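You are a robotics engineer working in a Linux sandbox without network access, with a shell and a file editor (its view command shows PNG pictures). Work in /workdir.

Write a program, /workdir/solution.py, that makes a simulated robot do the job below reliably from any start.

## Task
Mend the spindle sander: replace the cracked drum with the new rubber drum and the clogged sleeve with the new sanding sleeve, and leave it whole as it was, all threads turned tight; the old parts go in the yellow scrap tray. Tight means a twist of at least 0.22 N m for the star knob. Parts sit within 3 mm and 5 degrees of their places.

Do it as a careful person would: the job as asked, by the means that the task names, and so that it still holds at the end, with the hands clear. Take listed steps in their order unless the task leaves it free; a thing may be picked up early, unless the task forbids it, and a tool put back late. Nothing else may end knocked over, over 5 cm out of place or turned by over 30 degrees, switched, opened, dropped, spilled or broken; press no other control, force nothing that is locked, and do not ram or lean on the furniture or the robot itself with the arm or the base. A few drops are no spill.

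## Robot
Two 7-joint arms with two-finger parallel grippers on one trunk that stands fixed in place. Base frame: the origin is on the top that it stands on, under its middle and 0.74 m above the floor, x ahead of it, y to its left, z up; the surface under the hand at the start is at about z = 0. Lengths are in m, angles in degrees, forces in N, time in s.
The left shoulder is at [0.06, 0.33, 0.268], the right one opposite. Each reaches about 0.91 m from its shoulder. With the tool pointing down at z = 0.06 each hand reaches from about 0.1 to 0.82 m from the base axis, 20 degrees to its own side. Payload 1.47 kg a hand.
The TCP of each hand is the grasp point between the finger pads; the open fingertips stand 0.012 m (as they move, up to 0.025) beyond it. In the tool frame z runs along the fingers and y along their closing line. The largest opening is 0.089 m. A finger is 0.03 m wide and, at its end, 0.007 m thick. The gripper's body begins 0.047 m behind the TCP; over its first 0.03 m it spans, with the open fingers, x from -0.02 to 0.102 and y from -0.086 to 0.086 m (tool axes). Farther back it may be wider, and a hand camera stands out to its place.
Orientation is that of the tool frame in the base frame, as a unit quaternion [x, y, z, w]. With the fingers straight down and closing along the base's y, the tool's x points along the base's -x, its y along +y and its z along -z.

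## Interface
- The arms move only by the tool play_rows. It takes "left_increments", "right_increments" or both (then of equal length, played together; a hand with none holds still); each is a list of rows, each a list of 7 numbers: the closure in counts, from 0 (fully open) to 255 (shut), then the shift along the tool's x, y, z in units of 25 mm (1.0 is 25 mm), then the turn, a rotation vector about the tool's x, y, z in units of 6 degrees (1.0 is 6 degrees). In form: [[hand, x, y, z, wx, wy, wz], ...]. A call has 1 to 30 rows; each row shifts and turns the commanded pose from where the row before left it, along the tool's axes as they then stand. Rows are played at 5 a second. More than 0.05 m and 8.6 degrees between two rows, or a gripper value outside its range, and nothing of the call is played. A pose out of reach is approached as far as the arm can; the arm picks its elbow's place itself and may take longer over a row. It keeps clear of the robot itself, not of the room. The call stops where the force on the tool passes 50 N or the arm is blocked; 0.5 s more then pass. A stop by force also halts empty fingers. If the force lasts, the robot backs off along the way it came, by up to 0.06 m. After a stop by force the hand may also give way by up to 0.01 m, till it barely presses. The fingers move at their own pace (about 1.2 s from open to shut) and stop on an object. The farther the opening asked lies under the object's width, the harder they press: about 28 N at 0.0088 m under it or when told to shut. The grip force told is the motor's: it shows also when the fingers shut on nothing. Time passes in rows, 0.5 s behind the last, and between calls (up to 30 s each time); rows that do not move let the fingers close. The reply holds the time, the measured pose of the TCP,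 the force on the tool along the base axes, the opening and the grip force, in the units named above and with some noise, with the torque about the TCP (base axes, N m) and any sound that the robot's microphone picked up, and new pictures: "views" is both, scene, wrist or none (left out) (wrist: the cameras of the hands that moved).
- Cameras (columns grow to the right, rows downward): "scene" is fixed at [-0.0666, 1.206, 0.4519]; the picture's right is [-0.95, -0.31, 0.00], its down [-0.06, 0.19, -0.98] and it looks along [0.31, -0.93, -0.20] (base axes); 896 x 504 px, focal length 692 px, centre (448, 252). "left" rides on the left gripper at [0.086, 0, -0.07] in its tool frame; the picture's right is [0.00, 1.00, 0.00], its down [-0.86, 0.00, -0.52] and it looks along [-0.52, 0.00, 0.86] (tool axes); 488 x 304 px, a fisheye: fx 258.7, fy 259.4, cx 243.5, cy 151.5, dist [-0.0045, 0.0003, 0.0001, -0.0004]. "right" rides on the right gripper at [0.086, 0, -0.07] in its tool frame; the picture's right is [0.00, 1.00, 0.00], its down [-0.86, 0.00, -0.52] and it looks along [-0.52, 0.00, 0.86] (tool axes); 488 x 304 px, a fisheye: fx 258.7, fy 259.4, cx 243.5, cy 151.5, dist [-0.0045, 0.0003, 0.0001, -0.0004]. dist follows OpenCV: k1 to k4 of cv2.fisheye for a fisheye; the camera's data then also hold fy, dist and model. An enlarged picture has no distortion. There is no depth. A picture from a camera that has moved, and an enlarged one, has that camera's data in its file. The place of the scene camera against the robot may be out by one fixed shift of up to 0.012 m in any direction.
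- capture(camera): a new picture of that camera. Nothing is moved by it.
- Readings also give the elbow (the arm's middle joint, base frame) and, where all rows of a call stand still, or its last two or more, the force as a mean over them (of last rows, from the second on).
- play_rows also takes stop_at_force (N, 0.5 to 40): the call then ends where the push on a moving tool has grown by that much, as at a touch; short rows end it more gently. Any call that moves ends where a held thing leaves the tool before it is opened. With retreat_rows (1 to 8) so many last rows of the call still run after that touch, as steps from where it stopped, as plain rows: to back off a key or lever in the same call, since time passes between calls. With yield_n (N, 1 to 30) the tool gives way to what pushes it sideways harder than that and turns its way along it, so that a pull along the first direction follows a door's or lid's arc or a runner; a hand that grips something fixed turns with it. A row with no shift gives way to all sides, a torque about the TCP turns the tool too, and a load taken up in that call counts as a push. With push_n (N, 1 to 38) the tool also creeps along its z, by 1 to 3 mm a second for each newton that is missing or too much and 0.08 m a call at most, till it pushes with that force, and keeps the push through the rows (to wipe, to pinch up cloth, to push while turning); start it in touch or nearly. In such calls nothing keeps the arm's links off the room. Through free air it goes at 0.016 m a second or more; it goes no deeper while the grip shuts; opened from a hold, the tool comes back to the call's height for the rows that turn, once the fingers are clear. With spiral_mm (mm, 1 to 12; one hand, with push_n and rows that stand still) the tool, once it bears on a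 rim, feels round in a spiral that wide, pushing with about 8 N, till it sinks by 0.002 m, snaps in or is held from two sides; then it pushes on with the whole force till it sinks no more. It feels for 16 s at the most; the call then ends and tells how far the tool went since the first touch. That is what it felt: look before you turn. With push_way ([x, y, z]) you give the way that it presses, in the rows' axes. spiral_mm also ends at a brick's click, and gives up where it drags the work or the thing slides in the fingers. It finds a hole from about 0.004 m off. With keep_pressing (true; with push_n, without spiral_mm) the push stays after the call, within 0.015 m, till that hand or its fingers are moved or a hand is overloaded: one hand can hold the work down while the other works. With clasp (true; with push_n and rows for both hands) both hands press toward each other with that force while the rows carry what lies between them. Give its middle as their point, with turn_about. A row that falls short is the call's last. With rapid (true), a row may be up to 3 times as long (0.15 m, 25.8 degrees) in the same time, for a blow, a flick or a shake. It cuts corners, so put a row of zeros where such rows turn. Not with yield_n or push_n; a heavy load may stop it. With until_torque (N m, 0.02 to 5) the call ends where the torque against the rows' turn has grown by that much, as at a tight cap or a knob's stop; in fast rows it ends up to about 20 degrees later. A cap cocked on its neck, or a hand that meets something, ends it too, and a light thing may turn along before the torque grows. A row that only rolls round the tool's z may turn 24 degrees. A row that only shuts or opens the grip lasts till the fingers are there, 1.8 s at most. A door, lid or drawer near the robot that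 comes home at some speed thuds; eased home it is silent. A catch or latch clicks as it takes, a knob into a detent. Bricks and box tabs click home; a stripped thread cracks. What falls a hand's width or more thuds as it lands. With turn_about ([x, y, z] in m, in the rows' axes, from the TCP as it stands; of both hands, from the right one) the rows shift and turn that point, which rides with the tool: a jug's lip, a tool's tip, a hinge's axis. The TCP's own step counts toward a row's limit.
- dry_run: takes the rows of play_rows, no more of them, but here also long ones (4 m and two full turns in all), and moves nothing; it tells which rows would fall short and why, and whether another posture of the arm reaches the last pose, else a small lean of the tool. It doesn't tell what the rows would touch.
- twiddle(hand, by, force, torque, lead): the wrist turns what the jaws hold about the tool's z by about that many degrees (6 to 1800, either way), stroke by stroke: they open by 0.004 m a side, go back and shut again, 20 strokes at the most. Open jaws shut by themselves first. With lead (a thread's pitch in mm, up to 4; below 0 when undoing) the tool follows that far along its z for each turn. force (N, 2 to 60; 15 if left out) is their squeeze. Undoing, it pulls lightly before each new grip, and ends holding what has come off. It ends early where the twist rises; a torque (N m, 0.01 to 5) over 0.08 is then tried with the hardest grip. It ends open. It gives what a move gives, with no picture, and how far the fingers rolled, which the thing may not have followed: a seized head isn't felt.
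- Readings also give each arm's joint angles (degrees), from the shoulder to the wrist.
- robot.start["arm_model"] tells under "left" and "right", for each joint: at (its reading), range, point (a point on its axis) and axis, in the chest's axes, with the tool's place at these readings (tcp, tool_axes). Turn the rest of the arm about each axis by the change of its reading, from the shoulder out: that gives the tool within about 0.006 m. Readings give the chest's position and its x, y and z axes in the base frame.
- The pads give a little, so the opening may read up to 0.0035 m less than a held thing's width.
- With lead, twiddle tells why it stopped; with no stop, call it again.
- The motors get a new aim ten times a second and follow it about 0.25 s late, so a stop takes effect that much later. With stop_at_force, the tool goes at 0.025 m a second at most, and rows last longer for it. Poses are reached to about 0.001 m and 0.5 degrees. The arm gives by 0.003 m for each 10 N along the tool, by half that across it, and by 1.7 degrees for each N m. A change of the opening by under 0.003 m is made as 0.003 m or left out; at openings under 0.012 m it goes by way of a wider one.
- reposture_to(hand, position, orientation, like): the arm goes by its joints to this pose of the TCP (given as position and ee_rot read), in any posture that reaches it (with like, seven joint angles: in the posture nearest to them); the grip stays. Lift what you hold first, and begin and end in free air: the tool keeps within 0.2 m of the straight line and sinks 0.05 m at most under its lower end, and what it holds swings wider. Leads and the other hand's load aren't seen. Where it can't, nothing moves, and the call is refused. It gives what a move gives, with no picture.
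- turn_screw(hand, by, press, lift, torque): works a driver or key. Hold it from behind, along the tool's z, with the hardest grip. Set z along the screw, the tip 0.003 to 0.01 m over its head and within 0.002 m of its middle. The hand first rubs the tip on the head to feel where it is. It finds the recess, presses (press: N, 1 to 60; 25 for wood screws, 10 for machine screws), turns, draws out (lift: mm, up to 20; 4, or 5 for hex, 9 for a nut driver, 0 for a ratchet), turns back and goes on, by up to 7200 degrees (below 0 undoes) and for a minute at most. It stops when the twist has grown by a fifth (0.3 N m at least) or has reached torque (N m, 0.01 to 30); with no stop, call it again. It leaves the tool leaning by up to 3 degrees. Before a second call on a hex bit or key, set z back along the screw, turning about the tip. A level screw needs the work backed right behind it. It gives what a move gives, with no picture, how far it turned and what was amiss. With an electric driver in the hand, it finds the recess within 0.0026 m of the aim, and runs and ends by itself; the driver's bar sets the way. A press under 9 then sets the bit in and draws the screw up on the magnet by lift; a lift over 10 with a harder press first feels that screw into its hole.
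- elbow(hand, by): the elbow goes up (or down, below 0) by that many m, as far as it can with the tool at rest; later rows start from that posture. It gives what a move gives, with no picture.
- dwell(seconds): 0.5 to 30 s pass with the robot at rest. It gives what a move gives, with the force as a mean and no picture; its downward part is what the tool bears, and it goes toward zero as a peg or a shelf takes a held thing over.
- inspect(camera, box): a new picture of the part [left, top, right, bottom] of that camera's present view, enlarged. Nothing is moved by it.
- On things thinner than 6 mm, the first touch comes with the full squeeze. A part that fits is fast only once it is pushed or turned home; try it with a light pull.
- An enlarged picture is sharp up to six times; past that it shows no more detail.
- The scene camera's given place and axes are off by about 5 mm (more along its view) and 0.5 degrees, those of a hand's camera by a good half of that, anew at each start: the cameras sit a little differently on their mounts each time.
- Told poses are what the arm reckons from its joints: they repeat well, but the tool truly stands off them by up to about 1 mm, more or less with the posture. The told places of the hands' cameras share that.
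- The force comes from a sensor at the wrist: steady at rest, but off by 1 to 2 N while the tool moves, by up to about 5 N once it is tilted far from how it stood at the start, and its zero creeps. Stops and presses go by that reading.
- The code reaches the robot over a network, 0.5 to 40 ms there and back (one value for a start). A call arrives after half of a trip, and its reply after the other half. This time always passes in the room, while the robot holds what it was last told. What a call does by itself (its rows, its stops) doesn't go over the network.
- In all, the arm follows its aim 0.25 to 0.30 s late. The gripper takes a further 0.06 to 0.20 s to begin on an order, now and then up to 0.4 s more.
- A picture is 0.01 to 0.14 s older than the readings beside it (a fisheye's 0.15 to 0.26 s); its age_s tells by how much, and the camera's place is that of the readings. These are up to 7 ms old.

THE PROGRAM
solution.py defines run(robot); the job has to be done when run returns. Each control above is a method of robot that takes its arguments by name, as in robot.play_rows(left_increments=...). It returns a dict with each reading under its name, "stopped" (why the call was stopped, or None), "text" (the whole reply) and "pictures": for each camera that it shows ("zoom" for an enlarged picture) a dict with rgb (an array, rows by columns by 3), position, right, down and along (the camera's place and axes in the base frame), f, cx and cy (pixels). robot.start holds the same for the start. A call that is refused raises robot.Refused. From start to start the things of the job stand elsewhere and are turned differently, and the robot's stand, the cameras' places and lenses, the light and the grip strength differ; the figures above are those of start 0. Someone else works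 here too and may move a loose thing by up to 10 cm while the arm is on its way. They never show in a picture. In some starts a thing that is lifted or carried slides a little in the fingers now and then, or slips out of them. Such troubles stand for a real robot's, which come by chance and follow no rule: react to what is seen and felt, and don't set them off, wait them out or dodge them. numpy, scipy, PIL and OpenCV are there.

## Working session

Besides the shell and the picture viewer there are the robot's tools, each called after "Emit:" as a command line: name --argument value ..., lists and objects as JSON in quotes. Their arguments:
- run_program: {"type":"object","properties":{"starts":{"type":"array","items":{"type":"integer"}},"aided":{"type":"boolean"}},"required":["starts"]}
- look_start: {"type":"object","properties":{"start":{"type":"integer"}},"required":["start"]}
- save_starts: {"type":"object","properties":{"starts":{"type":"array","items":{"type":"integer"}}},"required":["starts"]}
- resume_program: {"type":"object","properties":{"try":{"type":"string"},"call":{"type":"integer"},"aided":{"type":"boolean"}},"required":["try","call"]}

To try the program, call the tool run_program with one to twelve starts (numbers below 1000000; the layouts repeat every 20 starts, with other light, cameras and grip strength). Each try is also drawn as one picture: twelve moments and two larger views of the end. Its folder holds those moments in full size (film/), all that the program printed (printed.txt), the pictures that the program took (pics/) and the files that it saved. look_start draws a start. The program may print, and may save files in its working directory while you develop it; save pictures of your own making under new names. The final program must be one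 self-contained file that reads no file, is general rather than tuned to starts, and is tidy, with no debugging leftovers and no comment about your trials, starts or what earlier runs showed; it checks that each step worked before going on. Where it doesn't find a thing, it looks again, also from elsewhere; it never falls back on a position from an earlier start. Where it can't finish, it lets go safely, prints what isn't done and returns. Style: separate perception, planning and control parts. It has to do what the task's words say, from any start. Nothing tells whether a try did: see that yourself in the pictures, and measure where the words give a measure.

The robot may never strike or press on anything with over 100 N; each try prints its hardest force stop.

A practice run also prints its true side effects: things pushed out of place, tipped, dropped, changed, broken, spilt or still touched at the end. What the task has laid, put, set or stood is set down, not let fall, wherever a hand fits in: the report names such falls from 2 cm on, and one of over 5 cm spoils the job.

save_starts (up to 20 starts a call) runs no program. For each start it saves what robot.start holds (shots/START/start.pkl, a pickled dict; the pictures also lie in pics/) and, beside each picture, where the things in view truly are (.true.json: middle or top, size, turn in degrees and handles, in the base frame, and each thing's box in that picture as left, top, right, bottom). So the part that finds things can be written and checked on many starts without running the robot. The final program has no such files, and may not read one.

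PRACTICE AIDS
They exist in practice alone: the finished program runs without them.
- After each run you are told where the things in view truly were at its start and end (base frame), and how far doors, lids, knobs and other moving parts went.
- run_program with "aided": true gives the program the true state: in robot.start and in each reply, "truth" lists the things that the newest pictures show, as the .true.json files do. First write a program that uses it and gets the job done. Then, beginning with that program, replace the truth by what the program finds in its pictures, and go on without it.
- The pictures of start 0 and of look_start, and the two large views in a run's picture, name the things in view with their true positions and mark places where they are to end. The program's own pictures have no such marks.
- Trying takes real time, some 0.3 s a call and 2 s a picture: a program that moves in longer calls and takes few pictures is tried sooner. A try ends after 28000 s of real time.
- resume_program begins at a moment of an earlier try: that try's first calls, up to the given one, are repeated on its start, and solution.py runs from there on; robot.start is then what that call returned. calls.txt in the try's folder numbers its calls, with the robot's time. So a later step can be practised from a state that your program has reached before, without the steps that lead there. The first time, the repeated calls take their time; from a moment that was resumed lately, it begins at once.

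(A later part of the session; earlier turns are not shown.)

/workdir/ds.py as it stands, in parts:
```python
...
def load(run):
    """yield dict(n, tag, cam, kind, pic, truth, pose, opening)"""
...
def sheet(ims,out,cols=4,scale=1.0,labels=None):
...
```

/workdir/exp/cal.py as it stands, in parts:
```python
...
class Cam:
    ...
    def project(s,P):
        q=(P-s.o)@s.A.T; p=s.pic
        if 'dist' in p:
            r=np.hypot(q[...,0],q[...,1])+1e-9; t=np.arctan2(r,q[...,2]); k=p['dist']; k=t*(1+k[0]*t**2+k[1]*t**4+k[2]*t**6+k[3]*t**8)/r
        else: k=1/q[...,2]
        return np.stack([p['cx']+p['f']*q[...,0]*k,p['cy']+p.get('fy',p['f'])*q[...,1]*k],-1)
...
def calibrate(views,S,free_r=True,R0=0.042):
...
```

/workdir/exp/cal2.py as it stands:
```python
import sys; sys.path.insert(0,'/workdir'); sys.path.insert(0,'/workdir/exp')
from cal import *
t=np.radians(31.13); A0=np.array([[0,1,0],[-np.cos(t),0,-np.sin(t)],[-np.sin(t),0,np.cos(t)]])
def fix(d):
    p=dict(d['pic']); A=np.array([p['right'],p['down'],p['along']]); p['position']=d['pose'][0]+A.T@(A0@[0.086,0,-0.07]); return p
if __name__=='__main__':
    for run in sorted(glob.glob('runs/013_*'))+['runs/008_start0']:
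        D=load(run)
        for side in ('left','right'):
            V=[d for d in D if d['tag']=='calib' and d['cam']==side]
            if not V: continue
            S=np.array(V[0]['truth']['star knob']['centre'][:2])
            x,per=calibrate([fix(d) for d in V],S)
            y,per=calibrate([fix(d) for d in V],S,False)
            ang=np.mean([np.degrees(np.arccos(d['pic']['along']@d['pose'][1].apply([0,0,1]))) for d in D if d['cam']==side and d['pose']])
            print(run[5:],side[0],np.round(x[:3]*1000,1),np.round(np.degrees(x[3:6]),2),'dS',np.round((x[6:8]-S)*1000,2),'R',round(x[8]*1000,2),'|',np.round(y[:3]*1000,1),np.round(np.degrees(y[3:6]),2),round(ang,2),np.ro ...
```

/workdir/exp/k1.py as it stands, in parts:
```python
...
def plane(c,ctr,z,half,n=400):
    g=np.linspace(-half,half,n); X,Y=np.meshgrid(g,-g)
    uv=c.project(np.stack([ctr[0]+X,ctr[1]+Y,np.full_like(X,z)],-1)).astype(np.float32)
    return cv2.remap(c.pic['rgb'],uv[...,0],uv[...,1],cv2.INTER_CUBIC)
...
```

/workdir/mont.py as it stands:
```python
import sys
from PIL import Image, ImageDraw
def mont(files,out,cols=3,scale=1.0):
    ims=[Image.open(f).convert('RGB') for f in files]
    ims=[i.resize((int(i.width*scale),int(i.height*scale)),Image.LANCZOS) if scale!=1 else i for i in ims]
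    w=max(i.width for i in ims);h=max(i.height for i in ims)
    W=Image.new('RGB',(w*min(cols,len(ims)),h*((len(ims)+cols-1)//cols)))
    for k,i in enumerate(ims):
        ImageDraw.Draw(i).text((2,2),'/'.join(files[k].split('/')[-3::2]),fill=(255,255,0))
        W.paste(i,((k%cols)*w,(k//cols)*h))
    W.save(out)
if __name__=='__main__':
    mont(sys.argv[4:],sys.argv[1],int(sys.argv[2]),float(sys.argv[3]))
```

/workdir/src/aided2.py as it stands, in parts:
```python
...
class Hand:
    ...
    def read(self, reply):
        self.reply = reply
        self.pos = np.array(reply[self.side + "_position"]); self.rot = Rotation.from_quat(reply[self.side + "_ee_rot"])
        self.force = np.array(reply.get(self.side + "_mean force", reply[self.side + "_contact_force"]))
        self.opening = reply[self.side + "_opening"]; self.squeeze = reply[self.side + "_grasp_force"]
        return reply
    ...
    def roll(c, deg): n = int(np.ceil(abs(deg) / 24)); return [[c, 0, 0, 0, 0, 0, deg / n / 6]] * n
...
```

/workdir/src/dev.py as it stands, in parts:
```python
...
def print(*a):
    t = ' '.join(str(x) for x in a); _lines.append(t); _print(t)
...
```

```bash
cd /workdir; cat > exp/col.py <<'E'
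import sys; sys.path.insert(0,'/workdir'); sys.path.insert(0,'/workdir/exp')
from cal import *
import json,collections
out=collections.defaultdict(list)
def samp(pic,P):
    c=Cam(pic); uv=c.project(np.array(P,float)); h,w=pic['rgb'].shape[:2]
    ok=(uv[:,0]>2)&(uv[:,0]<w-3)&(uv[:,1]>2)&(uv[:,1]<(h-3 if 'dist' not in pic else 185))
    if ok.sum()<len(P)*0.6: return None
    im=cv2.GaussianBlur(pic['rgb'].astype(np.float32),(0,0),0.8)
    v=np.median(im[uv[ok,1].round().astype(int),uv[ok,0].round().astype(int)],0)+4
    return np.array([np.log(v[0]/v[1]),np.log(v[1]/v[2]),v[1]-4])
def side(pic,c,r):
    d=np.array(pic['position'])-c; a=np.arctan2(d[1],d[0])
    return [c+[r*np.cos(a+b),r*np.sin(a+b),z] for b in (-.6,0,.6) for z in (-.015,0,.015)]
def ringp(c,r,z): return [[c[0]+r*np.cos(a),c[1]+r*np.sin(a),z] for a in np.arange(0,6.28,0.3)]
def do(pic,T,tag):
    def add(k,P):
        v=samp(pic,P)
        if v is not None: out[k].append(v)
    S=T.get('S')
    for n,r in (('new rubber drum',.019),('new sanding sleeve',.022),('clogged sleeve',.022),('cracked drum',.019)):
        if n in T:
            c=np.array(T[n])
            if n=='cracked drum' and 'old drum' not in tag: continue
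            if 'new' in n and c[2]>0.04: continue
            if 'new' not in n and 'dist' in pic and tag not in ('','survey'): continue
            if 'dist' not in pic and 'new' in n and n not in tag: continue
            if n=='clogged sleeve' and tag not in ('','survey','calib','old sleeve on'): continue
            add(n,side(pic,c,r))
            if 'new' in n: add('bench',ringp(c,0.05,0))
    if S is not None and tag in ('','survey','calib','bare'): add('ring',ringp(S,0.035,0.1)); add('top',ringp(S,0.06,0.1))
    if 'yellow scrap tray' in T and 'dist' in pic: add('tray',ringp(T['yellow scrap tray'],0.04,0.004))
    if 'star knob' in T and tag in ('','survey','calib','near star knob'): add('knob',ringp(T['star knob'],0.008,T['star knob'][2]+0.013))
for s in range(20):
    st=pickle.load(open(f'shots/{s}/start.pkl','rb'))
    for side_ in ('left','right'):
        T={t['name']:t['centre'] for t in json.load(open(f'shots/{s}/pics/000_{side_}.true.json'))['things'] if 'centre' in t}
        T['S']=T.get('star knob'); do(st['pictures'][side_],T,'')
for run in sorted(glob.glob('runs/013_*'))+['runs/008_start0']:
    D=load(run); S=[d['truth']['star knob']['centre'] for d in D if 'star knob' in d['truth']][:1]
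    for d in D:
        if d['cam']=='scene' or not S: continue
        T={k:v['centre'] for k,v in d['truth'].items()}; T['S']=S[0]; do(d['pic'],T,d['tag'])
for k,v in out.items():
    v=np.array(v); print(k[:14].ljust(14),len(v),*[np.round(np.percentile(v[:,i],[0,3,50,97,100]),2 if i<2 else 0) for i in range(3)])
E
python3 exp/col.py; python3 mont.py pics/m.png 5 0.75 $(for s in 0 2 3 4 7 9 10 12 14 17 ; do echo shots/$s/pics/000_left.png shots/$s/pics/000_right.png; done)
```

```text
new rubber dru 82 [-0.05 -0.03  0.06  0.21  0.23] [-0.05 -0.04  0.13  0.26  0.35] [ 6.  9. 18. 51. 54.]
bench          165 [-0.01  0.14  0.21  0.27  0.3 ] [0.02 0.12 0.26 0.34 0.36] [ 41.  53.  67.  92. 132.]
new sanding sl 91 [0.02 0.22 0.81 0.92 1.02] [0.01 0.2  0.4  0.51 0.56] [ 11.  16.  25.  68. 110.]
clogged sleeve 161 [0.03 0.06 0.14 0.23 0.68] [0.08 0.13 0.25 0.34 0.37] [ 52.  60.  90. 149. 160.]
ring           152 [0.39 0.67 0.96 1.06 1.13] [0.01 0.03 0.09 0.16 0.18] [28. 32. 40. 54. 58.]
top            150 [-0.04 -0.04  0.01  0.06  0.09] [-0.01  0.    0.06  0.11  0.12] [ 91.  94. 114. 146. 158.]
tray           43 [0.09 0.13 0.24 0.29 0.3 ] [0.6  0.62 0.87 1.19 1.31] [ 69.  72.  96. 144. 149.]
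knob           161 [-0.05 -0.03  0.02  0.08  0.11] [-0.06 -0.02  0.04  0.1   0.13] [28. 31. 41. 57. 59.]
cracked drum   27 [0.   0.   0.04 0.12 0.12] [-0.04  0.    0.07  0.23  0.24] [33. 36. 66. 88. 92.]
```

View /workdir/pics/m.png

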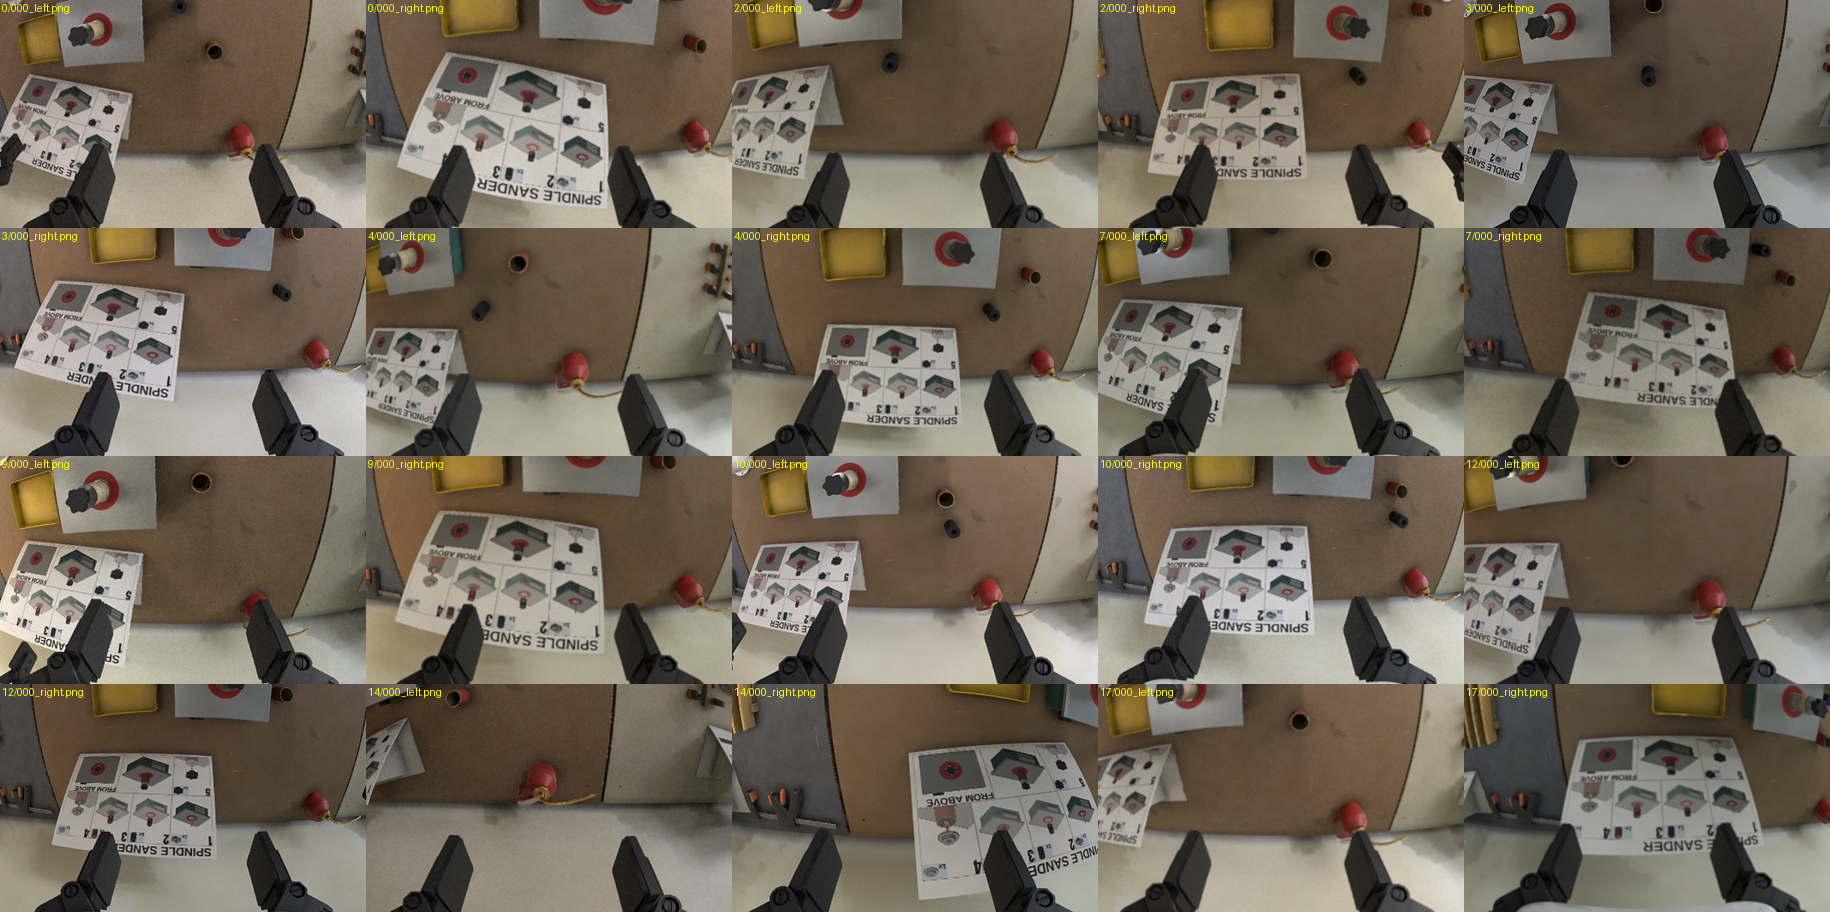

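```bash
mkdir -p /workdir/prog; cd /workdir/prog; cat > a_head.py <<'E'
"""Mend the spindle sander: swap its drum and sleeve, then refit the washer and the star knob.

The file has five parts: the things, perception, planning, control and the job.
Lengths are in m and angles in degrees; places are in the robot's base frame.
"""
from collections import namedtuple

import cv2
import numpy as np
from scipy.optimize import least_squares
from scipy.spatial.transform import Rotation

# ======================================================================================
# The things
# ======================================================================================

UP = np.array([0.0, 0.0, 1.0])

ARM_BASES = {"left": np.array([0.06, 0.33]), "right": np.array([0.06, -0.33])}
FULL_OPENING = 0.0888
CAMERA_PLACE = np.array([0.086, 0.0, -0.07])  # in the tool frame
CAMERA_AXES = np.array([[0.0, 1.0, 0.0], [-0.856, 0.0, -0.517], [-0.517, 0.0, 0.856]])

WORK_AREA = ((-0.06, 0.70), (-0.62, 0.62))  # the x and y ranges in which things are sought
TABLE_Z = 0.100  # the sander's own table
RING_RADIUS = 0.042  # the red insert round the spindle
STUD_TOP_Z = 0.185
THREAD_PITCH = 0.00125
TRAY_HALF = np.array([0.075, 0.09])
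TRAY_FLOOR_Z, TRAY_RIM_Z = 0.004, 0.035

Pose = namedtuple("Pose", "centre frame")  # the frame's third column is the part's axis
Box = namedtuple("Box", "centre yaw half")  # a level rectangle


class Trouble(Exception):
    """A step did not work."""


class Part:
    """A part that is round about one axis. Heights are along that axis, from its centre.

    barrels: (radius, low, high) of the cylinders that it is made of; the fingers take the last.
    rims: (radius, height) of the circular edges that show in pictures.
    seat: the height of its centre in the whole sander.
    reach: how far above its centre the TCP takes it.
    squeeze: how far under its width the fingers are told to close.
    """

    def __init__(self, name, colour, barrels, rims, seat, reach, squeeze, lobed=False):
        self.name, self.colour, self.barrels, self.rims = name, colour, barrels, rims
        self.seat, self.reach, self.squeeze, self.lobed = seat, reach, squeeze, lobed
        self.half = barrels[-1][2]
        self.radius = max(barrel[0] for barrel in barrels)
        self.width = 2 * barrels[-1][0]
        self.reversible = len(barrels) == 1


def make_drum(name, colour):
    rims = [(radius, sign * height) for sign in (1, -1) for radius, height in ((0.0187, 0.0296), (0.0068, 0.0293))]
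    return Part(name, colour, [(0.019, -0.03, 0.03)], rims, 0.134, 0.027, 0.008)


def make_sleeve(name, colour):
    rims = [(radius, sign * 0.0295) for sign in (1, -1) for radius in (0.022, 0.0196)]
    return Part(name, colour, [(0.022, -0.0295, 0.0295)], rims, 0.1335, 0.027, 0.0055)


OLD_DRUM, NEW_DRUM = make_drum("cracked drum", "grey"), make_drum("new rubber drum", "black")
OLD_SLEEVE, NEW_SLEEVE = make_sleeve("clogged sleeve", "tan"), make_sleeve("new sanding sleeve", "red")
WASHER = Part("clamp washer", "steel", [(0.022, -0.006, -0.003), (0.014, -0.003, 0.006)],
              [(0.022, -0.006), (0.022, -0.003), (0.014, 0.006), (0.0045, 0.006), (0.0045, -0.006)],
              0.170, 0.0235, 0.012)
KNOB = Part("star knob", "black", [(0.01, -0.013, -0.001), (0.0195, -0.001, 0.013)],
            [(0.01, -0.013)], 0.189, 0.020, 0.010, lobed=True)


def wrap(angle, period=360.0):
    return (angle + period / 2) % period - period / 2


def spin(yaw):
    return Rotation.from_euler("z", yaw, degrees=True)


def bearing_of(vector):
    return np.degrees(np.arctan2(vector[1], vector[0]))


def at(place, z):
    return np.array([place[0], place[1], z], float)


def apart(a, b):
    """The level distance between two places."""
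    return np.linalg.norm(np.asarray(a)[..., :2] - np.asarray(b)[..., :2], axis=-1)


def upright(centre, yaw=0.0):
    return Pose(np.asarray(centre, float), spin(yaw).as_matrix())


def tilt_of(part, pose):
    """How far the part's axis is from the way that it stands in the sander."""
    rise = abs(pose.frame[2, 2]) if part.reversible else pose.frame[2, 2]
    return np.degrees(np.arccos(np.clip(rise, -1, 1)))


def depth_below_centre(part, frame):
    """How far the part's lowest point lies under its centre."""
    rise = frame[2, 2]
    level = np.sqrt(max(0.0, 1 - rise ** 2))
    return max(radius * level - height * rise for radius, *ends in part.barrels for height in ends)


def fingertip(opening):
    """How far the fingertips stand beyond the TCP."""
    return np.interp(opening, [0.03, 0.044, 0.054, 0.068, FULL_OPENING], [0.025, 0.024, 0.0225, 0.0195, 0.0125])


def grid_of(*ranges):
    """All points of the grid that the given coordinate lists span."""
    return np.stack(np.meshgrid(*ranges, indexing="ij"), -1).reshape(-1, len(ranges))


def within(box, points, margin=0.0):
    local = (np.asarray(points)[..., :2] - box.centre) @ spin(box.yaw).as_matrix()[:2, :2]
    return np.all(np.abs(local) <= box.half + margin, axis=-1)


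E
cat > b_see.py <<'E'
# ======================================================================================
# Perception
# ======================================================================================

class View:
    """A picture of a hand camera, placed by the hand's pose and the camera's mount error."""

    def __init__(self, picture, tcp, rot, opening, mount):
        self.picture, self.tcp, self.rot, self.opening = picture, tcp, rot, opening
        self.rgb = np.asarray(picture["rgb"], np.float32)
        self.focal = np.array([picture["f"], picture.get("fy", picture["f"])])
        self.middle = np.array([picture["cx"], picture["cy"]])
        self._edges = {}
        self.remount(mount)
        self.free = self._clear_of_fingers()

    def remount(self, mount):
        """Apply a mount error: a shift and a small turn, both in the camera's own axes."""
        u, _, v = np.linalg.svd(np.array([self.picture[key] for key in ("right", "down", "along")]))
        self.eye = self.tcp + (CAMERA_AXES @ CAMERA_PLACE + mount[:3]) @ (u @ v)
        self.axes = Rotation.from_rotvec(mount[3:]).as_matrix() @ u @ v

    def project(self, points):
        local = (points - self.eye) @ self.axes.T
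        if "dist" in self.picture:
            off = np.hypot(local[..., 0], local[..., 1]) + 1e-9
            angle = np.arctan2(off, local[..., 2])
            scale = angle * np.polyval([*self.picture["dist"][::-1], 1.0], angle ** 2) / off
        else:
            scale = 1 / np.maximum(local[..., 2], 1e-4)
        return self.middle + self.focal * local[..., :2] * scale[..., None]

    def onto_level(self, pixels, z):
        """Where pixels of an enlarged picture meet a level plane."""
        rays = np.column_stack([(pixels - self.middle) / self.focal, np.ones(len(pixels))]) @ self.axes
        return self.eye + rays * ((z - self.eye[2]) / rays[:, 2])[:, None]

    def sample(self, image, points):
        """The image's values at the points; zero where they are out of the picture or behind a finger."""
        image = np.asarray(image, np.float32)
        return read_pixels(image * (self.free if image.ndim == 2 else self.free[..., None]), self.project(points))

    def shows(self, points):
        return read_pixels(self.free, self.project(points)) > 0.99

    def _clear_of_fingers(self):
        free = np.ones(self.rgb.shape[:2], np.float32)
        gap, tip = self.opening / 2, fingertip(self.opening)
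        for side in (1, -1):
            pad = grid_of([-0.016, 0.016], [side * (gap + 0.001), side * (gap + 0.013)], [tip, -0.03])
            knuckle = grid_of([-0.02, 0.02], [side * (gap + 0.006), side * (gap + 0.04)], [tip - 0.04, -0.06])
            for block in (pad, knuckle):
                corners = np.clip(self.project(self.tcp + self.rot.apply(block)), -9000, 9000)
                cv2.fillConvexPoly(free, cv2.convexHull(corners.astype(np.int32)), 0.0)
        return free

    def edges(self, blur):
        """Per pixel: the tensor of the colour steps there, and whether the pixel counts."""
        if blur not in self._edges:
            soft = cv2.GaussianBlur(np.sqrt(self.rgb + 4), (0, 0), blur)
            across, down = (cv2.Sobel(soft, -1, *order) * blur * 0.31 for order in ((1, 0), (0, 1)))
            tensor = [(a * b).sum(-1) for a, b in ((across, across), (across, down), (down, down))]
            self._edges[blur] = np.dstack(tensor + [self.free])
        return self._edges[blur]

    def tones(self):
        """Per pixel: the log ratios red to green and green to blue, and the brightness."""
        soft = cv2.GaussianBlur(self.rgb, (0, 0), 0.8) + 4
        return np.log(soft[..., 0] / soft[..., 1]), np.log(soft[..., 1] / soft[..., 2]), soft[..., 1]

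    def coloured(self, colour):
        """The mask of the pixels that have the named colour."""
        redness, warmth, light = self.tones()
        neutral = redness + warmth < 0.3
        return {
            "red": redness > 0.5,
            "yellow": (warmth > 0.52) & (redness < 0.42) & (light > 35),
            "black": (redness < 0.4) & ((light < 34) | (neutral & (light < 72))),
            "grey": (neutral | (light < 40)) & (light > 22) & (light < 125),
            "steel": (redness + warmth < 0.4) & (light > 50),
            "tan": (warmth > 0.13) & (warmth < 0.52) & (redness < 0.3) & (light > 45),
            "table": neutral & (light > 60),
        }[colour]


def read_pixels(image, pixels):
    """Interpolated values of an image at any array of pixels; zero outside the image."""
    flat = np.clip(pixels.reshape(-1, 2), -9, 9000).astype(np.float32)
    padded = np.concatenate([flat, np.zeros((1024 - len(flat) % 1024, 2), np.float32)]).reshape(-1, 1024, 2)
    values = cv2.remap(image, padded, None, cv2.INTER_LINEAR)
    return values.reshape(-1, *image.shape[2:])[:len(flat)].reshape(*pixels.shape[:-1], *image.shape[2:])


def circle(radius, height, count):
    angle = (np.arange(count) + 0.5) * 2 * np.pi / count
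    radius = radius(angle) if callable(radius) else radius
    return np.column_stack([radius * np.cos(angle), radius * np.sin(angle), np.full(count, height)])


def lobe_radius(angle):
    """The star knob's head seen from above, with a lobe's tip at angle zero."""
    return 0.0186 + 0.0023 * np.cos(6 * angle)


def outline(part, eyes, density):
    """Edge points of a part, their directions and whether they show, for eyes in the part's frame."""
    loops = [circle(radius, height, int(density * (0.4 + 27 * radius))) for radius, height in part.rims]
    if part.lobed:
        loops += [circle(lobe_radius, height, 2 * density) for height in (0.0123, -0.0005)]
    points = [np.broadcast_to(loop, (len(eyes), *loop.shape)) for loop in loops]
    ways = [np.roll(loop, -1, 1) - np.roll(loop, 1, 1) for loop in points]
    toward, off = np.arctan2(eyes[:, 1], eyes[:, 0]), np.hypot(eyes[:, 0], eyes[:, 1])
    if part.reversible:
        radius, heights = part.radius, np.linspace(-0.85, 0.85, density // 3) * part.half
        for side in (1, -1):
            angle = (toward + side * np.arccos(radius / np.maximum(off, radius)))[:, None]
            points.append(np.stack(np.broadcast_arrays(radius * np.cos(angle), radius * np.sin(angle), heights), -1))
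            ways.append(np.broadcast_to(UP * 0.003, points[-1].shape))
    points, ways = np.concatenate(points, 1), np.concatenate(ways, 1)
    return points, ways, ~hidden(part, points, eyes[:, None] - points)


def hidden(part, points, sights):
    """Whether the sight lines from the points pass through the part itself."""
    nearest = -(points[..., :2] * sights[..., :2]).sum(-1) / ((sights[..., :2] ** 2).sum(-1) + 1e-12)
    climb = np.where(np.abs(sights[..., 2]) < 1e-9, 1e-9, sights[..., 2])
    result = np.zeros(points.shape[:-1], bool)
    for radius, low, high in part.barrels:
        radius = radius - (0.0025 if part.lobed else 0.0008)
        a, b = (low + 0.0008 - points[..., 2]) / climb, (high - 0.0008 - points[..., 2]) / climb
        first, last = np.maximum(np.minimum(a, b), 0), np.maximum(a, b)
        inmost = points[..., :2] + sights[..., :2] * np.clip(nearest, first, np.maximum(first, last))[..., None]
        result |= (last > first) & ((inmost ** 2).sum(-1) < radius ** 2)
    return result


def match(view, part, centres, frames, blur, density=36):
    """For each pose, how well the part's edges lie on edges of the picture, from 0 to 1."""
    points, ways, showing = outline(part, np.einsum("nij,ni->nj", frames, view.eye - centres), density)
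    turned = frames.transpose(0, 2, 1)
    points = points @ turned + centres[:, None]
    pixels = view.project(points)
    along = view.project(points + 0.1 * ways @ turned) - pixels
    along /= np.linalg.norm(along, axis=-1, keepdims=True) + 1e-9
    xx, xy, yy, free = np.moveaxis(read_pixels(view.edges(blur), pixels), -1, 0)
    lengthwise = xx * along[..., 0] ** 2 + 2 * xy * along[..., 0] * along[..., 1] + yy * along[..., 1] ** 2
    step = np.sqrt(np.maximum(xx + yy - lengthwise, 0)) - np.sqrt(np.maximum(lengthwise, 0))
    step = np.maximum(step, 0)
    weight = showing * free
    return (weight * step / (step + 0.9)).sum(1) / np.maximum(weight.sum(1), 0.7 * showing.sum(1))


def climb_to_best(score, size, rounds=12):
    """The best trial of an evolving population that starts as standard normal numbers.

    score(trials, spread) rates the trials; spread tells how far the good ones still lie apart.
    """
    random = np.random.default_rng(0)
    trials, spread = random.standard_normal((300 * size, size)), 1.0
    for _ in range(rounds):
        scores = score(trials, spread)
        order = np.argsort(-scores)[:24]
        elite = trials[order]
        scatter = elite - elite.mean(0)
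        spread = np.sqrt((scatter ** 2).mean())
        parents = elite[(random.random(176) ** 2 * len(elite)).astype(int)]
        steps = random.standard_normal((176, len(elite))) @ scatter * 0.8 / np.sqrt(len(elite))
        trials = np.vstack([elite, parents + steps])
    return elite[0], scores[order[0]]


def refine(view, part, pose, shifts, turns=()):
    """Fit a part's pose to a picture, free along the shifts and about the turns (rotation vectors).

    Their lengths tell how far off the given pose may be. Returns the pose and its match.
    """
    shifts, turns = np.reshape(shifts, (-1, 3)), np.radians(np.reshape(turns, (-1, 3)))
    pixels_off = view.focal[0] * np.linalg.norm(shifts, axis=1).max() / np.linalg.norm(pose.centre - view.eye)
    finest = 0.8 if "dist" in view.picture else 1.5

    def poses(trials):
        frames = Rotation.from_rotvec(trials[:, len(shifts):] @ turns).as_matrix() @ pose.frame
        return pose.centre + trials[:, :len(shifts)] @ shifts, frames

    def score(trials, spread):
        blur = finest * 2 ** int(np.clip(np.log2(spread * pixels_off / finest / 2 + 1e-9), 0, 2))
        return match(view, part, *poses(trials), blur)

    centres, frames = poses(climb_to_best(score, len(shifts) + len(turns))[0][None])
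    return Pose(centres[0], frames[0]), match(view, part, centres, frames, finest)[0]


def colour_share(view, part, pose):
    """The share of the part's showing surface that has the part's colour."""
    radius, low, high = part.barrels[-1]
    if part.reversible:
        skin = np.vstack([circle(radius, height, 36) for height in np.linspace(low, high, 8)[1:-1]])
        outward = skin * [1, 1, 0]
    else:
        skin = np.vstack([circle(0.55 * radius * k, height, 18) for height in (low, high) for k in (1.0, 1.4)])
        outward = np.repeat([-UP, UP], 36, axis=0)
    points = pose.centre + skin @ pose.frame.T
    sights = view.eye - points
    facing = ((outward @ pose.frame.T) * sights).sum(1) / np.linalg.norm(outward, axis=1) / np.linalg.norm(sights, axis=1)
    counted = (facing > 0.4 * facing.max()) & view.shows(points)
    return view.sample(view.coloured(part.colour), points[counted]).sum() / max(counted.sum(), 1)


E
cd /workdir; cat > exp/t1.py <<'E'
import sys,time; sys.path.insert(0,'/workdir'); sys.path.insert(0,'/workdir/exp')
from ds import *
exec(open('/workdir/prog/a_head.py').read()+open('/workdir/prog/b_see.py').read())
import cal2
PARTS={p.name:p for p in (OLD_DRUM,NEW_DRUM,OLD_SLEEVE,NEW_SLEEVE,WASHER,KNOB)}
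def gam(i,g=0.6): return (255*(i/255.)**g).astype(np.uint8)
def draw(view,part,pose,im=None,col=(0,255,0)):
    im=gam(view.rgb) if im is None else im
    pts,ways,sh=outline(part,(pose.frame.T@(view.eye-pose.centre))[None],36)
    P=pts[0]@pose.frame.T+pose.centre
    for u,s,f in zip(view.project(P),sh[0],view.shows(P)):
        if s and abs(u).max()<2000: cv2.circle(im,tuple((u*16).round().astype(int)),14,col if f else (255,0,0),-1,cv2.LINE_AA,4)
    return im
def mounts(D):
    M={}
    for side in ('left','right'):
        V=[d for d in D if d['tag']=='calib' and d['cam']==side]
        S=np.array(V[0]['truth']['star knob']['centre'][:2]); M[side]=cal2.calibrate([cal2.fix(d) for d in V],S,False)[0]
    return M
def mk(d,M): return View(d['pic'],*d['pose'],M[d['cam']][:6])
RUNS=['runs/013_start%d'%i for i in (1,2,4,5,8,9,13,14)]
if __name__=='__main__':
  ims=[];lab=[]
  for run in RUNS:
    D=load(run); M=mounts(D)
    for d in D:
        if d['kind']=='zoom' and d['tag'].startswith('near'):
            part=PARTS[d['tag'][5:]]; t=d['truth'][part.name]; c=np.array(t['centre']); c[2]=(0.1 if c[2]>0.08 else 0)+part.half
            v=mk(d,M); t0=time.time()
            p,s=refine(v,part,upright(c+[0.004,-0.003,0]),0.005*np.eye(3)[:2],[25*UP] if part.lobed else ())
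            dt=time.time()-t0
            q,s2=refine(v,part,p,0.001*np.eye(3),[2*UP] if part.lobed else ())
            print(run[-7:],part.name[:14].ljust(14),np.round(1000*(p.centre-c),1),round(s,2),'free z',np.round(1000*(q.centre-c),1),round(s2,2),'col',round(colour_share(v,part,p),2),round(dt,2),(round(wrap(bearing_of(p.frame[:,0])-t['yaw'],60)) if part.lobed else ''))
            if run in RUNS[:3]: ims.append(draw(v,part,p))
  sheet(ims,'pics/m.png',4,1)
E
python3 exp/t1.py | sort -k2,3 -s
```

```text
_start1 clamp washer   [-0.4 -0.6  0. ] 0.63 free z [-0.3 -0.4  0.6] 0.63 col 1.0 0.14 
_start2 clamp washer   [ 0.2 -0.1  0. ] 0.62 free z [0.4 0.2 0.6] 0.62 col 1.0 0.14 
_start4 clamp washer   [ 1.1 -0.5  0. ] 0.6 free z [ 1.3 -0.2  0.6] 0.61 col 1.0 0.13 
_start5 clamp washer   [-0.   0.9  0. ] 0.6 free z [0.2 1.1 0.6] 0.61 col 1.0 0.13 
_start8 clamp washer   [ 1.3 -0.9  0. ] 0.63 free z [ 1.4 -0.7  0.4] 0.64 col 1.0 0.13 
_start9 clamp washer   [-0.3  1.   0. ] 0.6 free z [-0.1  1.2  0.6] 0.6 col 1.0 0.13 
start13 clamp washer   [-0.3 -0.7  0. ] 0.61 free z [-0.1 -0.5  0.4] 0.61 col 1.0 0.14 
_start1 new rubber dru [1.2 0.6 0. ] 0.62 free z [ 1.   0.6 -0.4] 0.62 col 1.0 0.12 
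_start2 new rubber dru [-0.1  0.1  0. ] 0.56 free z [0.3 0.3 0.7] 0.57 col 1.0 0.11 
_start4 new rubber dru [ 0.4 -0.3  0. ] 0.59 free z [ 0.4 -0.3 -0. ] 0.59 col 1.0 0.11 
_start5 new rubber dru [0.1 0.6 0. ] 0.54 free z [0.2 0.9 0.4] 0.54 col 1.0 0.12 
_start8 new rubber dru [0.3 0.7 0. ] 0.61 free z [ 0.3  0.7 -0. ] 0.61 col 1.0 0.11 
_start9 new rubber dru [0.1 0.2 0. ] 0.6 free z [-0.   0.2  0.2] 0.6 col 1.0 0.11 
start13 new rubber dru [-0.1 -0.7  0. ] 0.63 free z [-0.1 -0.6 -0. ] 0.63 col 1.0 0.11 
start14 new rubber dru [ 0.4 -0.   0. ] 0.63 free z [ 0.2  0.  -0.3] 0.63 col 1.0 0.11 
_start1 new sanding sl [0.7 0.  0. ] 0.65 free z [-0.3  0.  -1.8] 0.7 col 1.0 0.13 
_start2 new sanding sl [-0.2  0.8  0. ] 0.71 free z [-0.5  1.1 -0.7] 0.72 col 1.0 0.13 
_start4 new sanding sl [-0.6  0.3  0. ] 0.68 free z [-0.9  0.2 -0.6] 0.69 col 1.0 0.13 
_start5 new sanding sl [ 0.2 -0.1  0. ] 0.69 free z [-0.6  0.3 -1.4] 0.72 col 1.0 0.13 
_start8 new sanding sl [-0.5  1.3  0. ] 0.72 free z [-0.7  1.4 -0.4] 0.73 col 1.0 0.14 
_start9 new sanding sl [-0.1 -0.4  0. ] 0.68 free z [-0.9 -0.5 -1.6] 0.72 col 1.0 0.13 
start13 new sanding sl [-0.6  0.4  0. ] 0.67 free z [-1.5  0.5 -1.7] 0.71 col 1.0 0.13 
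_start1 star knob      [ 0.3 -0.3  0. ] 0.49 free z [ 1.6 -1.2  2.6] 0.59 col 1.0 0.18 0
_start2 star knob      [-1.4 -0.6  0. ] 0.48 free z [ 0.5 -1.9  3.6] 0.59 col 1.0 0.19 0
_start4 star knob      [-0.5 -1.   0. ] 0.48 free z [ 0.9 -1.8  2.6] 0.57 col 1.0 0.18 0
_start5 star knob      [ 0.1 -0.   0. ] 0.49 free z [ 1.5 -1.   2.4] 0.58 col 1.0 0.18 0
_start8 star knob      [ 0.4 -1.3  0. ] 0.51 free z [ 2.1 -2.4  3.3] 0.59 col 1.0 0.16 0
_start9 star knob      [-0.3 -0.4  0. ] 0.49 free z [ 1.3 -1.4  2.9] 0.58 col 1.0 0.16 0
start13 star knob      [ 0.6 -0.4  0. ] 0.47 free z [ 1.3 -2.1  3. ] 0.6 col 1.0 0.2 0
```

View /workdir/pics/m.png

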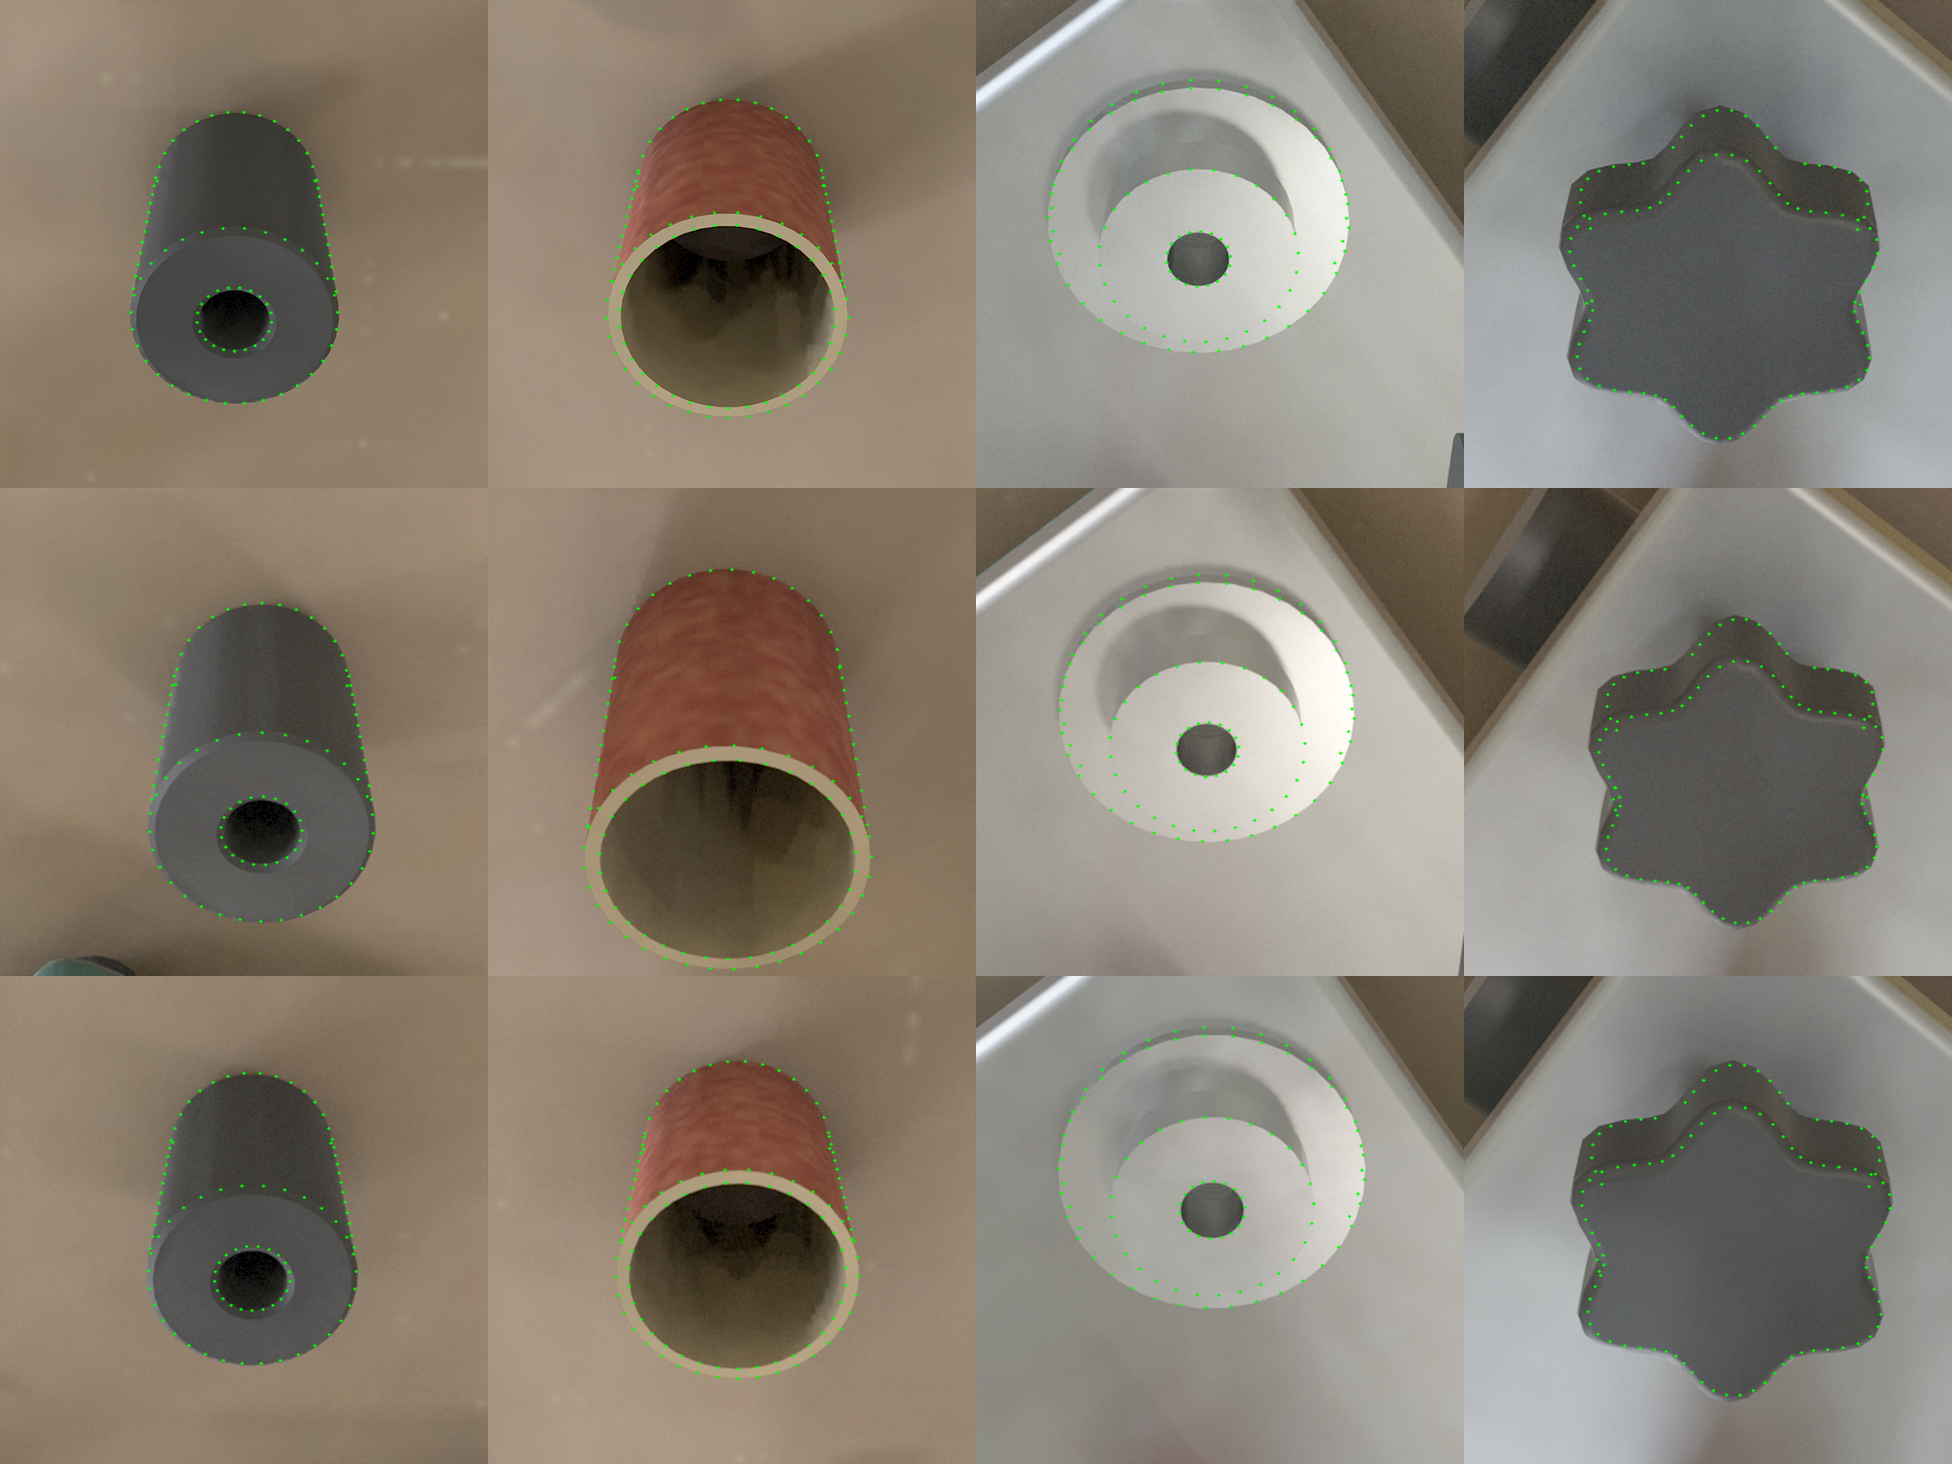

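```bash
cd /workdir; cat > exp/t2.py <<'E'
from t1 import *
import t1
from scipy.optimize import minimize
data={k:[] for k in PARTS}
for run in RUNS:
    D=load(run); M=mounts(D)
    for d in D:
        if d['kind']=='zoom' and d['tag'].startswith('near'):
            part=PARTS[d['tag'][5:]]; t=d['truth'][part.name]; c=np.array(t['centre']); c[2]=(0.1 if c[2]>0.08 else 0)+part.half
            v=mk(d,M); data[part.name].append([v,upright(c,t['yaw'] if part.lobed else 0)])
        if d['tag']=='calib' and d['n'] in (19,32):
            data['star knob'].append([mk(d,M),upright(at(M[d['cam']][6:8],0.189),90)])
def tune(part,setp,x0):
    x=np.array(x0,float)
    for it in range(4):
        setp(x)
        for e in data[part.name]: e[1]=refine(e[0],part,e[1],0.0008*np.eye(3)[:2],[2*UP] if part.lobed else ())[0]
        def f(x): setp(x); return -np.mean([match(v,part,p.centre[None],p.frame[None],1.5)[0] for v,p in data[part.name]])
        r=minimize(f,x,method='Nelder-Mead',options=dict(initial_simplex=np.vstack([x,x+0.3*np.eye(len(x))]),maxfev=350)); x=r.x
    print(part.name,np.round(x,2),round(r.fun,3)); setp(x)
    print('  dz',[round(1000*(refine(v,part,p,0.001*np.eye(3))[0].centre-p.centre)[2],1) for v,p in data[part.name]])
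def sd(x): NEW_DRUM.rims=[(r/1e3,s*h/1e3) for s in (1,-1) for r,h in ((x[0],x[1]),(x[2],x[3]))]
tune(NEW_DRUM,sd,[18.7,29.6,6.8,29.3])
def ss(x): NEW_SLEEVE.rims=[(r/1e3,s*x[2]/1e3) for s in (1,-1) for r in x[:2]]; NEW_SLEEVE.radius=x[0]/1e3
tune(NEW_SLEEVE,ss,[21.8,19.4,29.5])
def sw(x): WASHER.rims=[(x[0]/1e3,-0.006),(x[0]/1e3,x[1]/1e3),(x[2]/1e3,0.006),(x[3]/1e3,0.006),(x[3]/1e3,-0.006)]
tune(WASHER,sw,[22,-3,14,4.5])
src=open('/workdir/prog/b_see.py').read()
o=src[src.index('def outline'):src.index('def hidden')].replace("circle(lobe_radius, height, 2 * density) for height in (0.0123, -0.0005)","circle(lambda a:(KX[3*k]+KX[3*k+1]*np.cos(6*a)+KX[6]*np.cos(12*a))/1e3, KX[3*k+2]/1e3, 2 * density) for k in (0,1)")
exec(o,t1.__dict__)
def sk(x): t1.KX=x
tune(KNOB,sk,[18.6,2.3,12.3,18.9,2.3,-0.5,0])
E
cd exp; python3 - <<'E'
import os; os.chdir('/workdir'); import sys; sys.path.insert(0,'exp'); exec(open('exp/t2.py').read())
E
```

```text
new rubber drum [18.94 29.21  6.27 29.35] -0.669
  dz [np.float64(-0.6), np.float64(0.4), np.float64(-0.1), np.float64(0.1), np.float64(-0.2), np.float64(-0.1), np.float64(-0.2), np.float64(-0.2)]
new sanding sleeve [21.72 19.39 29.73] -0.718
  dz [np.float64(-0.5), np.float64(0.3), np.float64(0.6), np.float64(-0.4), np.float64(0.6), np.float64(-0.2), np.float64(-0.3)]
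clamp washer [22.02 -2.93 13.99  4.32] -0.621
  dz [np.float64(0.4), np.float64(0.4), np.float64(0.6), np.float64(0.2), np.float64(0.2), np.float64(0.7), np.float64(0.3)]
star knob [19.05  2.46 12.34 19.24  2.32 -0.1   0.09] -0.635
  dz [np.float64(0.3), np.float64(0.7), np.float64(-0.2), np.float64(-0.2), np.float64(0.6), np.float64(0.3), np.float64(0.4), np.float64(0.8), np.float64(-0.1), np.float64(0.3), np.float64(0.7), np.float64(-0.0), np.float64(0.6), np.float64(0.4), np.float64(-0.1), np.float64(0.1), np.float64(0.7), np.float64(-0.3), np.float64(0.1), np.float64(0.8), np.float64(-0.1), np.float64(-0.1), np.float64(0.5)]
```

```bash
cd /workdir; python3 - <<'E'
import re
a=open('prog/a_head.py').read()
a=a.replace("((0.0187, 0.0296), (0.0068, 0.0293))","((0.0189, 0.0293), (0.0063, 0.0293))")
a=a.replace("rims = [(radius, sign * 0.0295) for sign in (1, -1) for radius in (0.022, 0.0196)]","rims = [(radius, sign * 0.0296) for sign in (1, -1) for radius in (0.0217, 0.0194)]")
a=a.replace("[(0.022, -0.0295, 0.0295)]","[(0.0217, -0.0295, 0.0295)]").replace("0.1335, 0.027, 0.0055)","0.1335, 0.027, 0.005)")
a=a.replace("(0.0045, 0.006), (0.0045, -0.006)","(0.0043, 0.006), (0.0043, -0.006)")
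open('prog/a_head.py','w').write(a)
b=open('prog/b_see.py').read()
b=b.replace("0.0186 + 0.0023 * np.cos","0.01915 + 0.0024 * np.cos").replace("(0.0123, -0.0005)","(0.0123, -0.0001)")
open('prog/b_see.py','w').write(b)
E
cat > exp/t3.py <<'E'
from t1 import *
ims=[];lab=[]; rng=np.random.default_rng(1)
for run in RUNS:
    D=load(run); M=mounts(D)
    for d in D:
        if d['kind']=='zoom' and d['tag'].startswith('held') and d['pic']['rgb'].shape[:2]==(488,488):
            nm=d['tag'][5:]; part=PARTS[{'knob':'star knob','washer':'clamp washer','old sleeve':'clogged sleeve','old drum':'cracked drum'}.get(nm,nm)]
            t=d['truth'][part.name]; c=np.array(t['centre']); v=mk(d,M); X,Y,Z=v.rot.as_matrix().T
            c0=c-Y*((c-v.tcp)@Y)
            fr=Rotation.from_rotvec(Y*np.radians(rng.uniform(-8,8))).as_matrix()@spin(bearing_of(X)).as_matrix()
            p,s=refine(v,part,Pose(c0+X*rng.uniform(-.005,.005)+Z*rng.uniform(-.005,.005),fr),[0.005*X,0.005*Z,0.0004*Y],[7*Y]+([2*UP] if part.lobed else []))
            e=1000*v.rot.inv().apply(p.centre-c)
            S=M[d['cam']][6:8]; dS=S-np.array(D[8]['truth']['star knob']['centre'][:2])
            print(run[-7:],part.name[:14].ljust(14),np.round(e,1),'lean',round(np.degrees(np.arcsin(p.frame[:,2]@np.cross(Y,UP))),1),t['tilt'],round(s,2),'col',round(colour_share(v,part,p),2), 'e-dS',np.round(1000*(p.centre-c)[:2]-1000*dS,1))
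            if run in RUNS[1:2]: ims.append(draw(v,part,p))
sheet(ims,'pics/m.png',4,1)
E
PYTHONPATH=exp python3 exp/t3.py | sort -k2,3 -s
```

```text
Traceback (most recent call last):
  File "/workdir/exp/t3.py", line 1, in <module>
    from t1 import *
  File "/workdir/exp/t1.py", line 2, in <module>
    from ds import *
  File "/workdir/ds.py", line 1, in <module>
    import pickle,cv2,numpy as np,glob
ModuleNotFoundError: No module named 'cv2'
```

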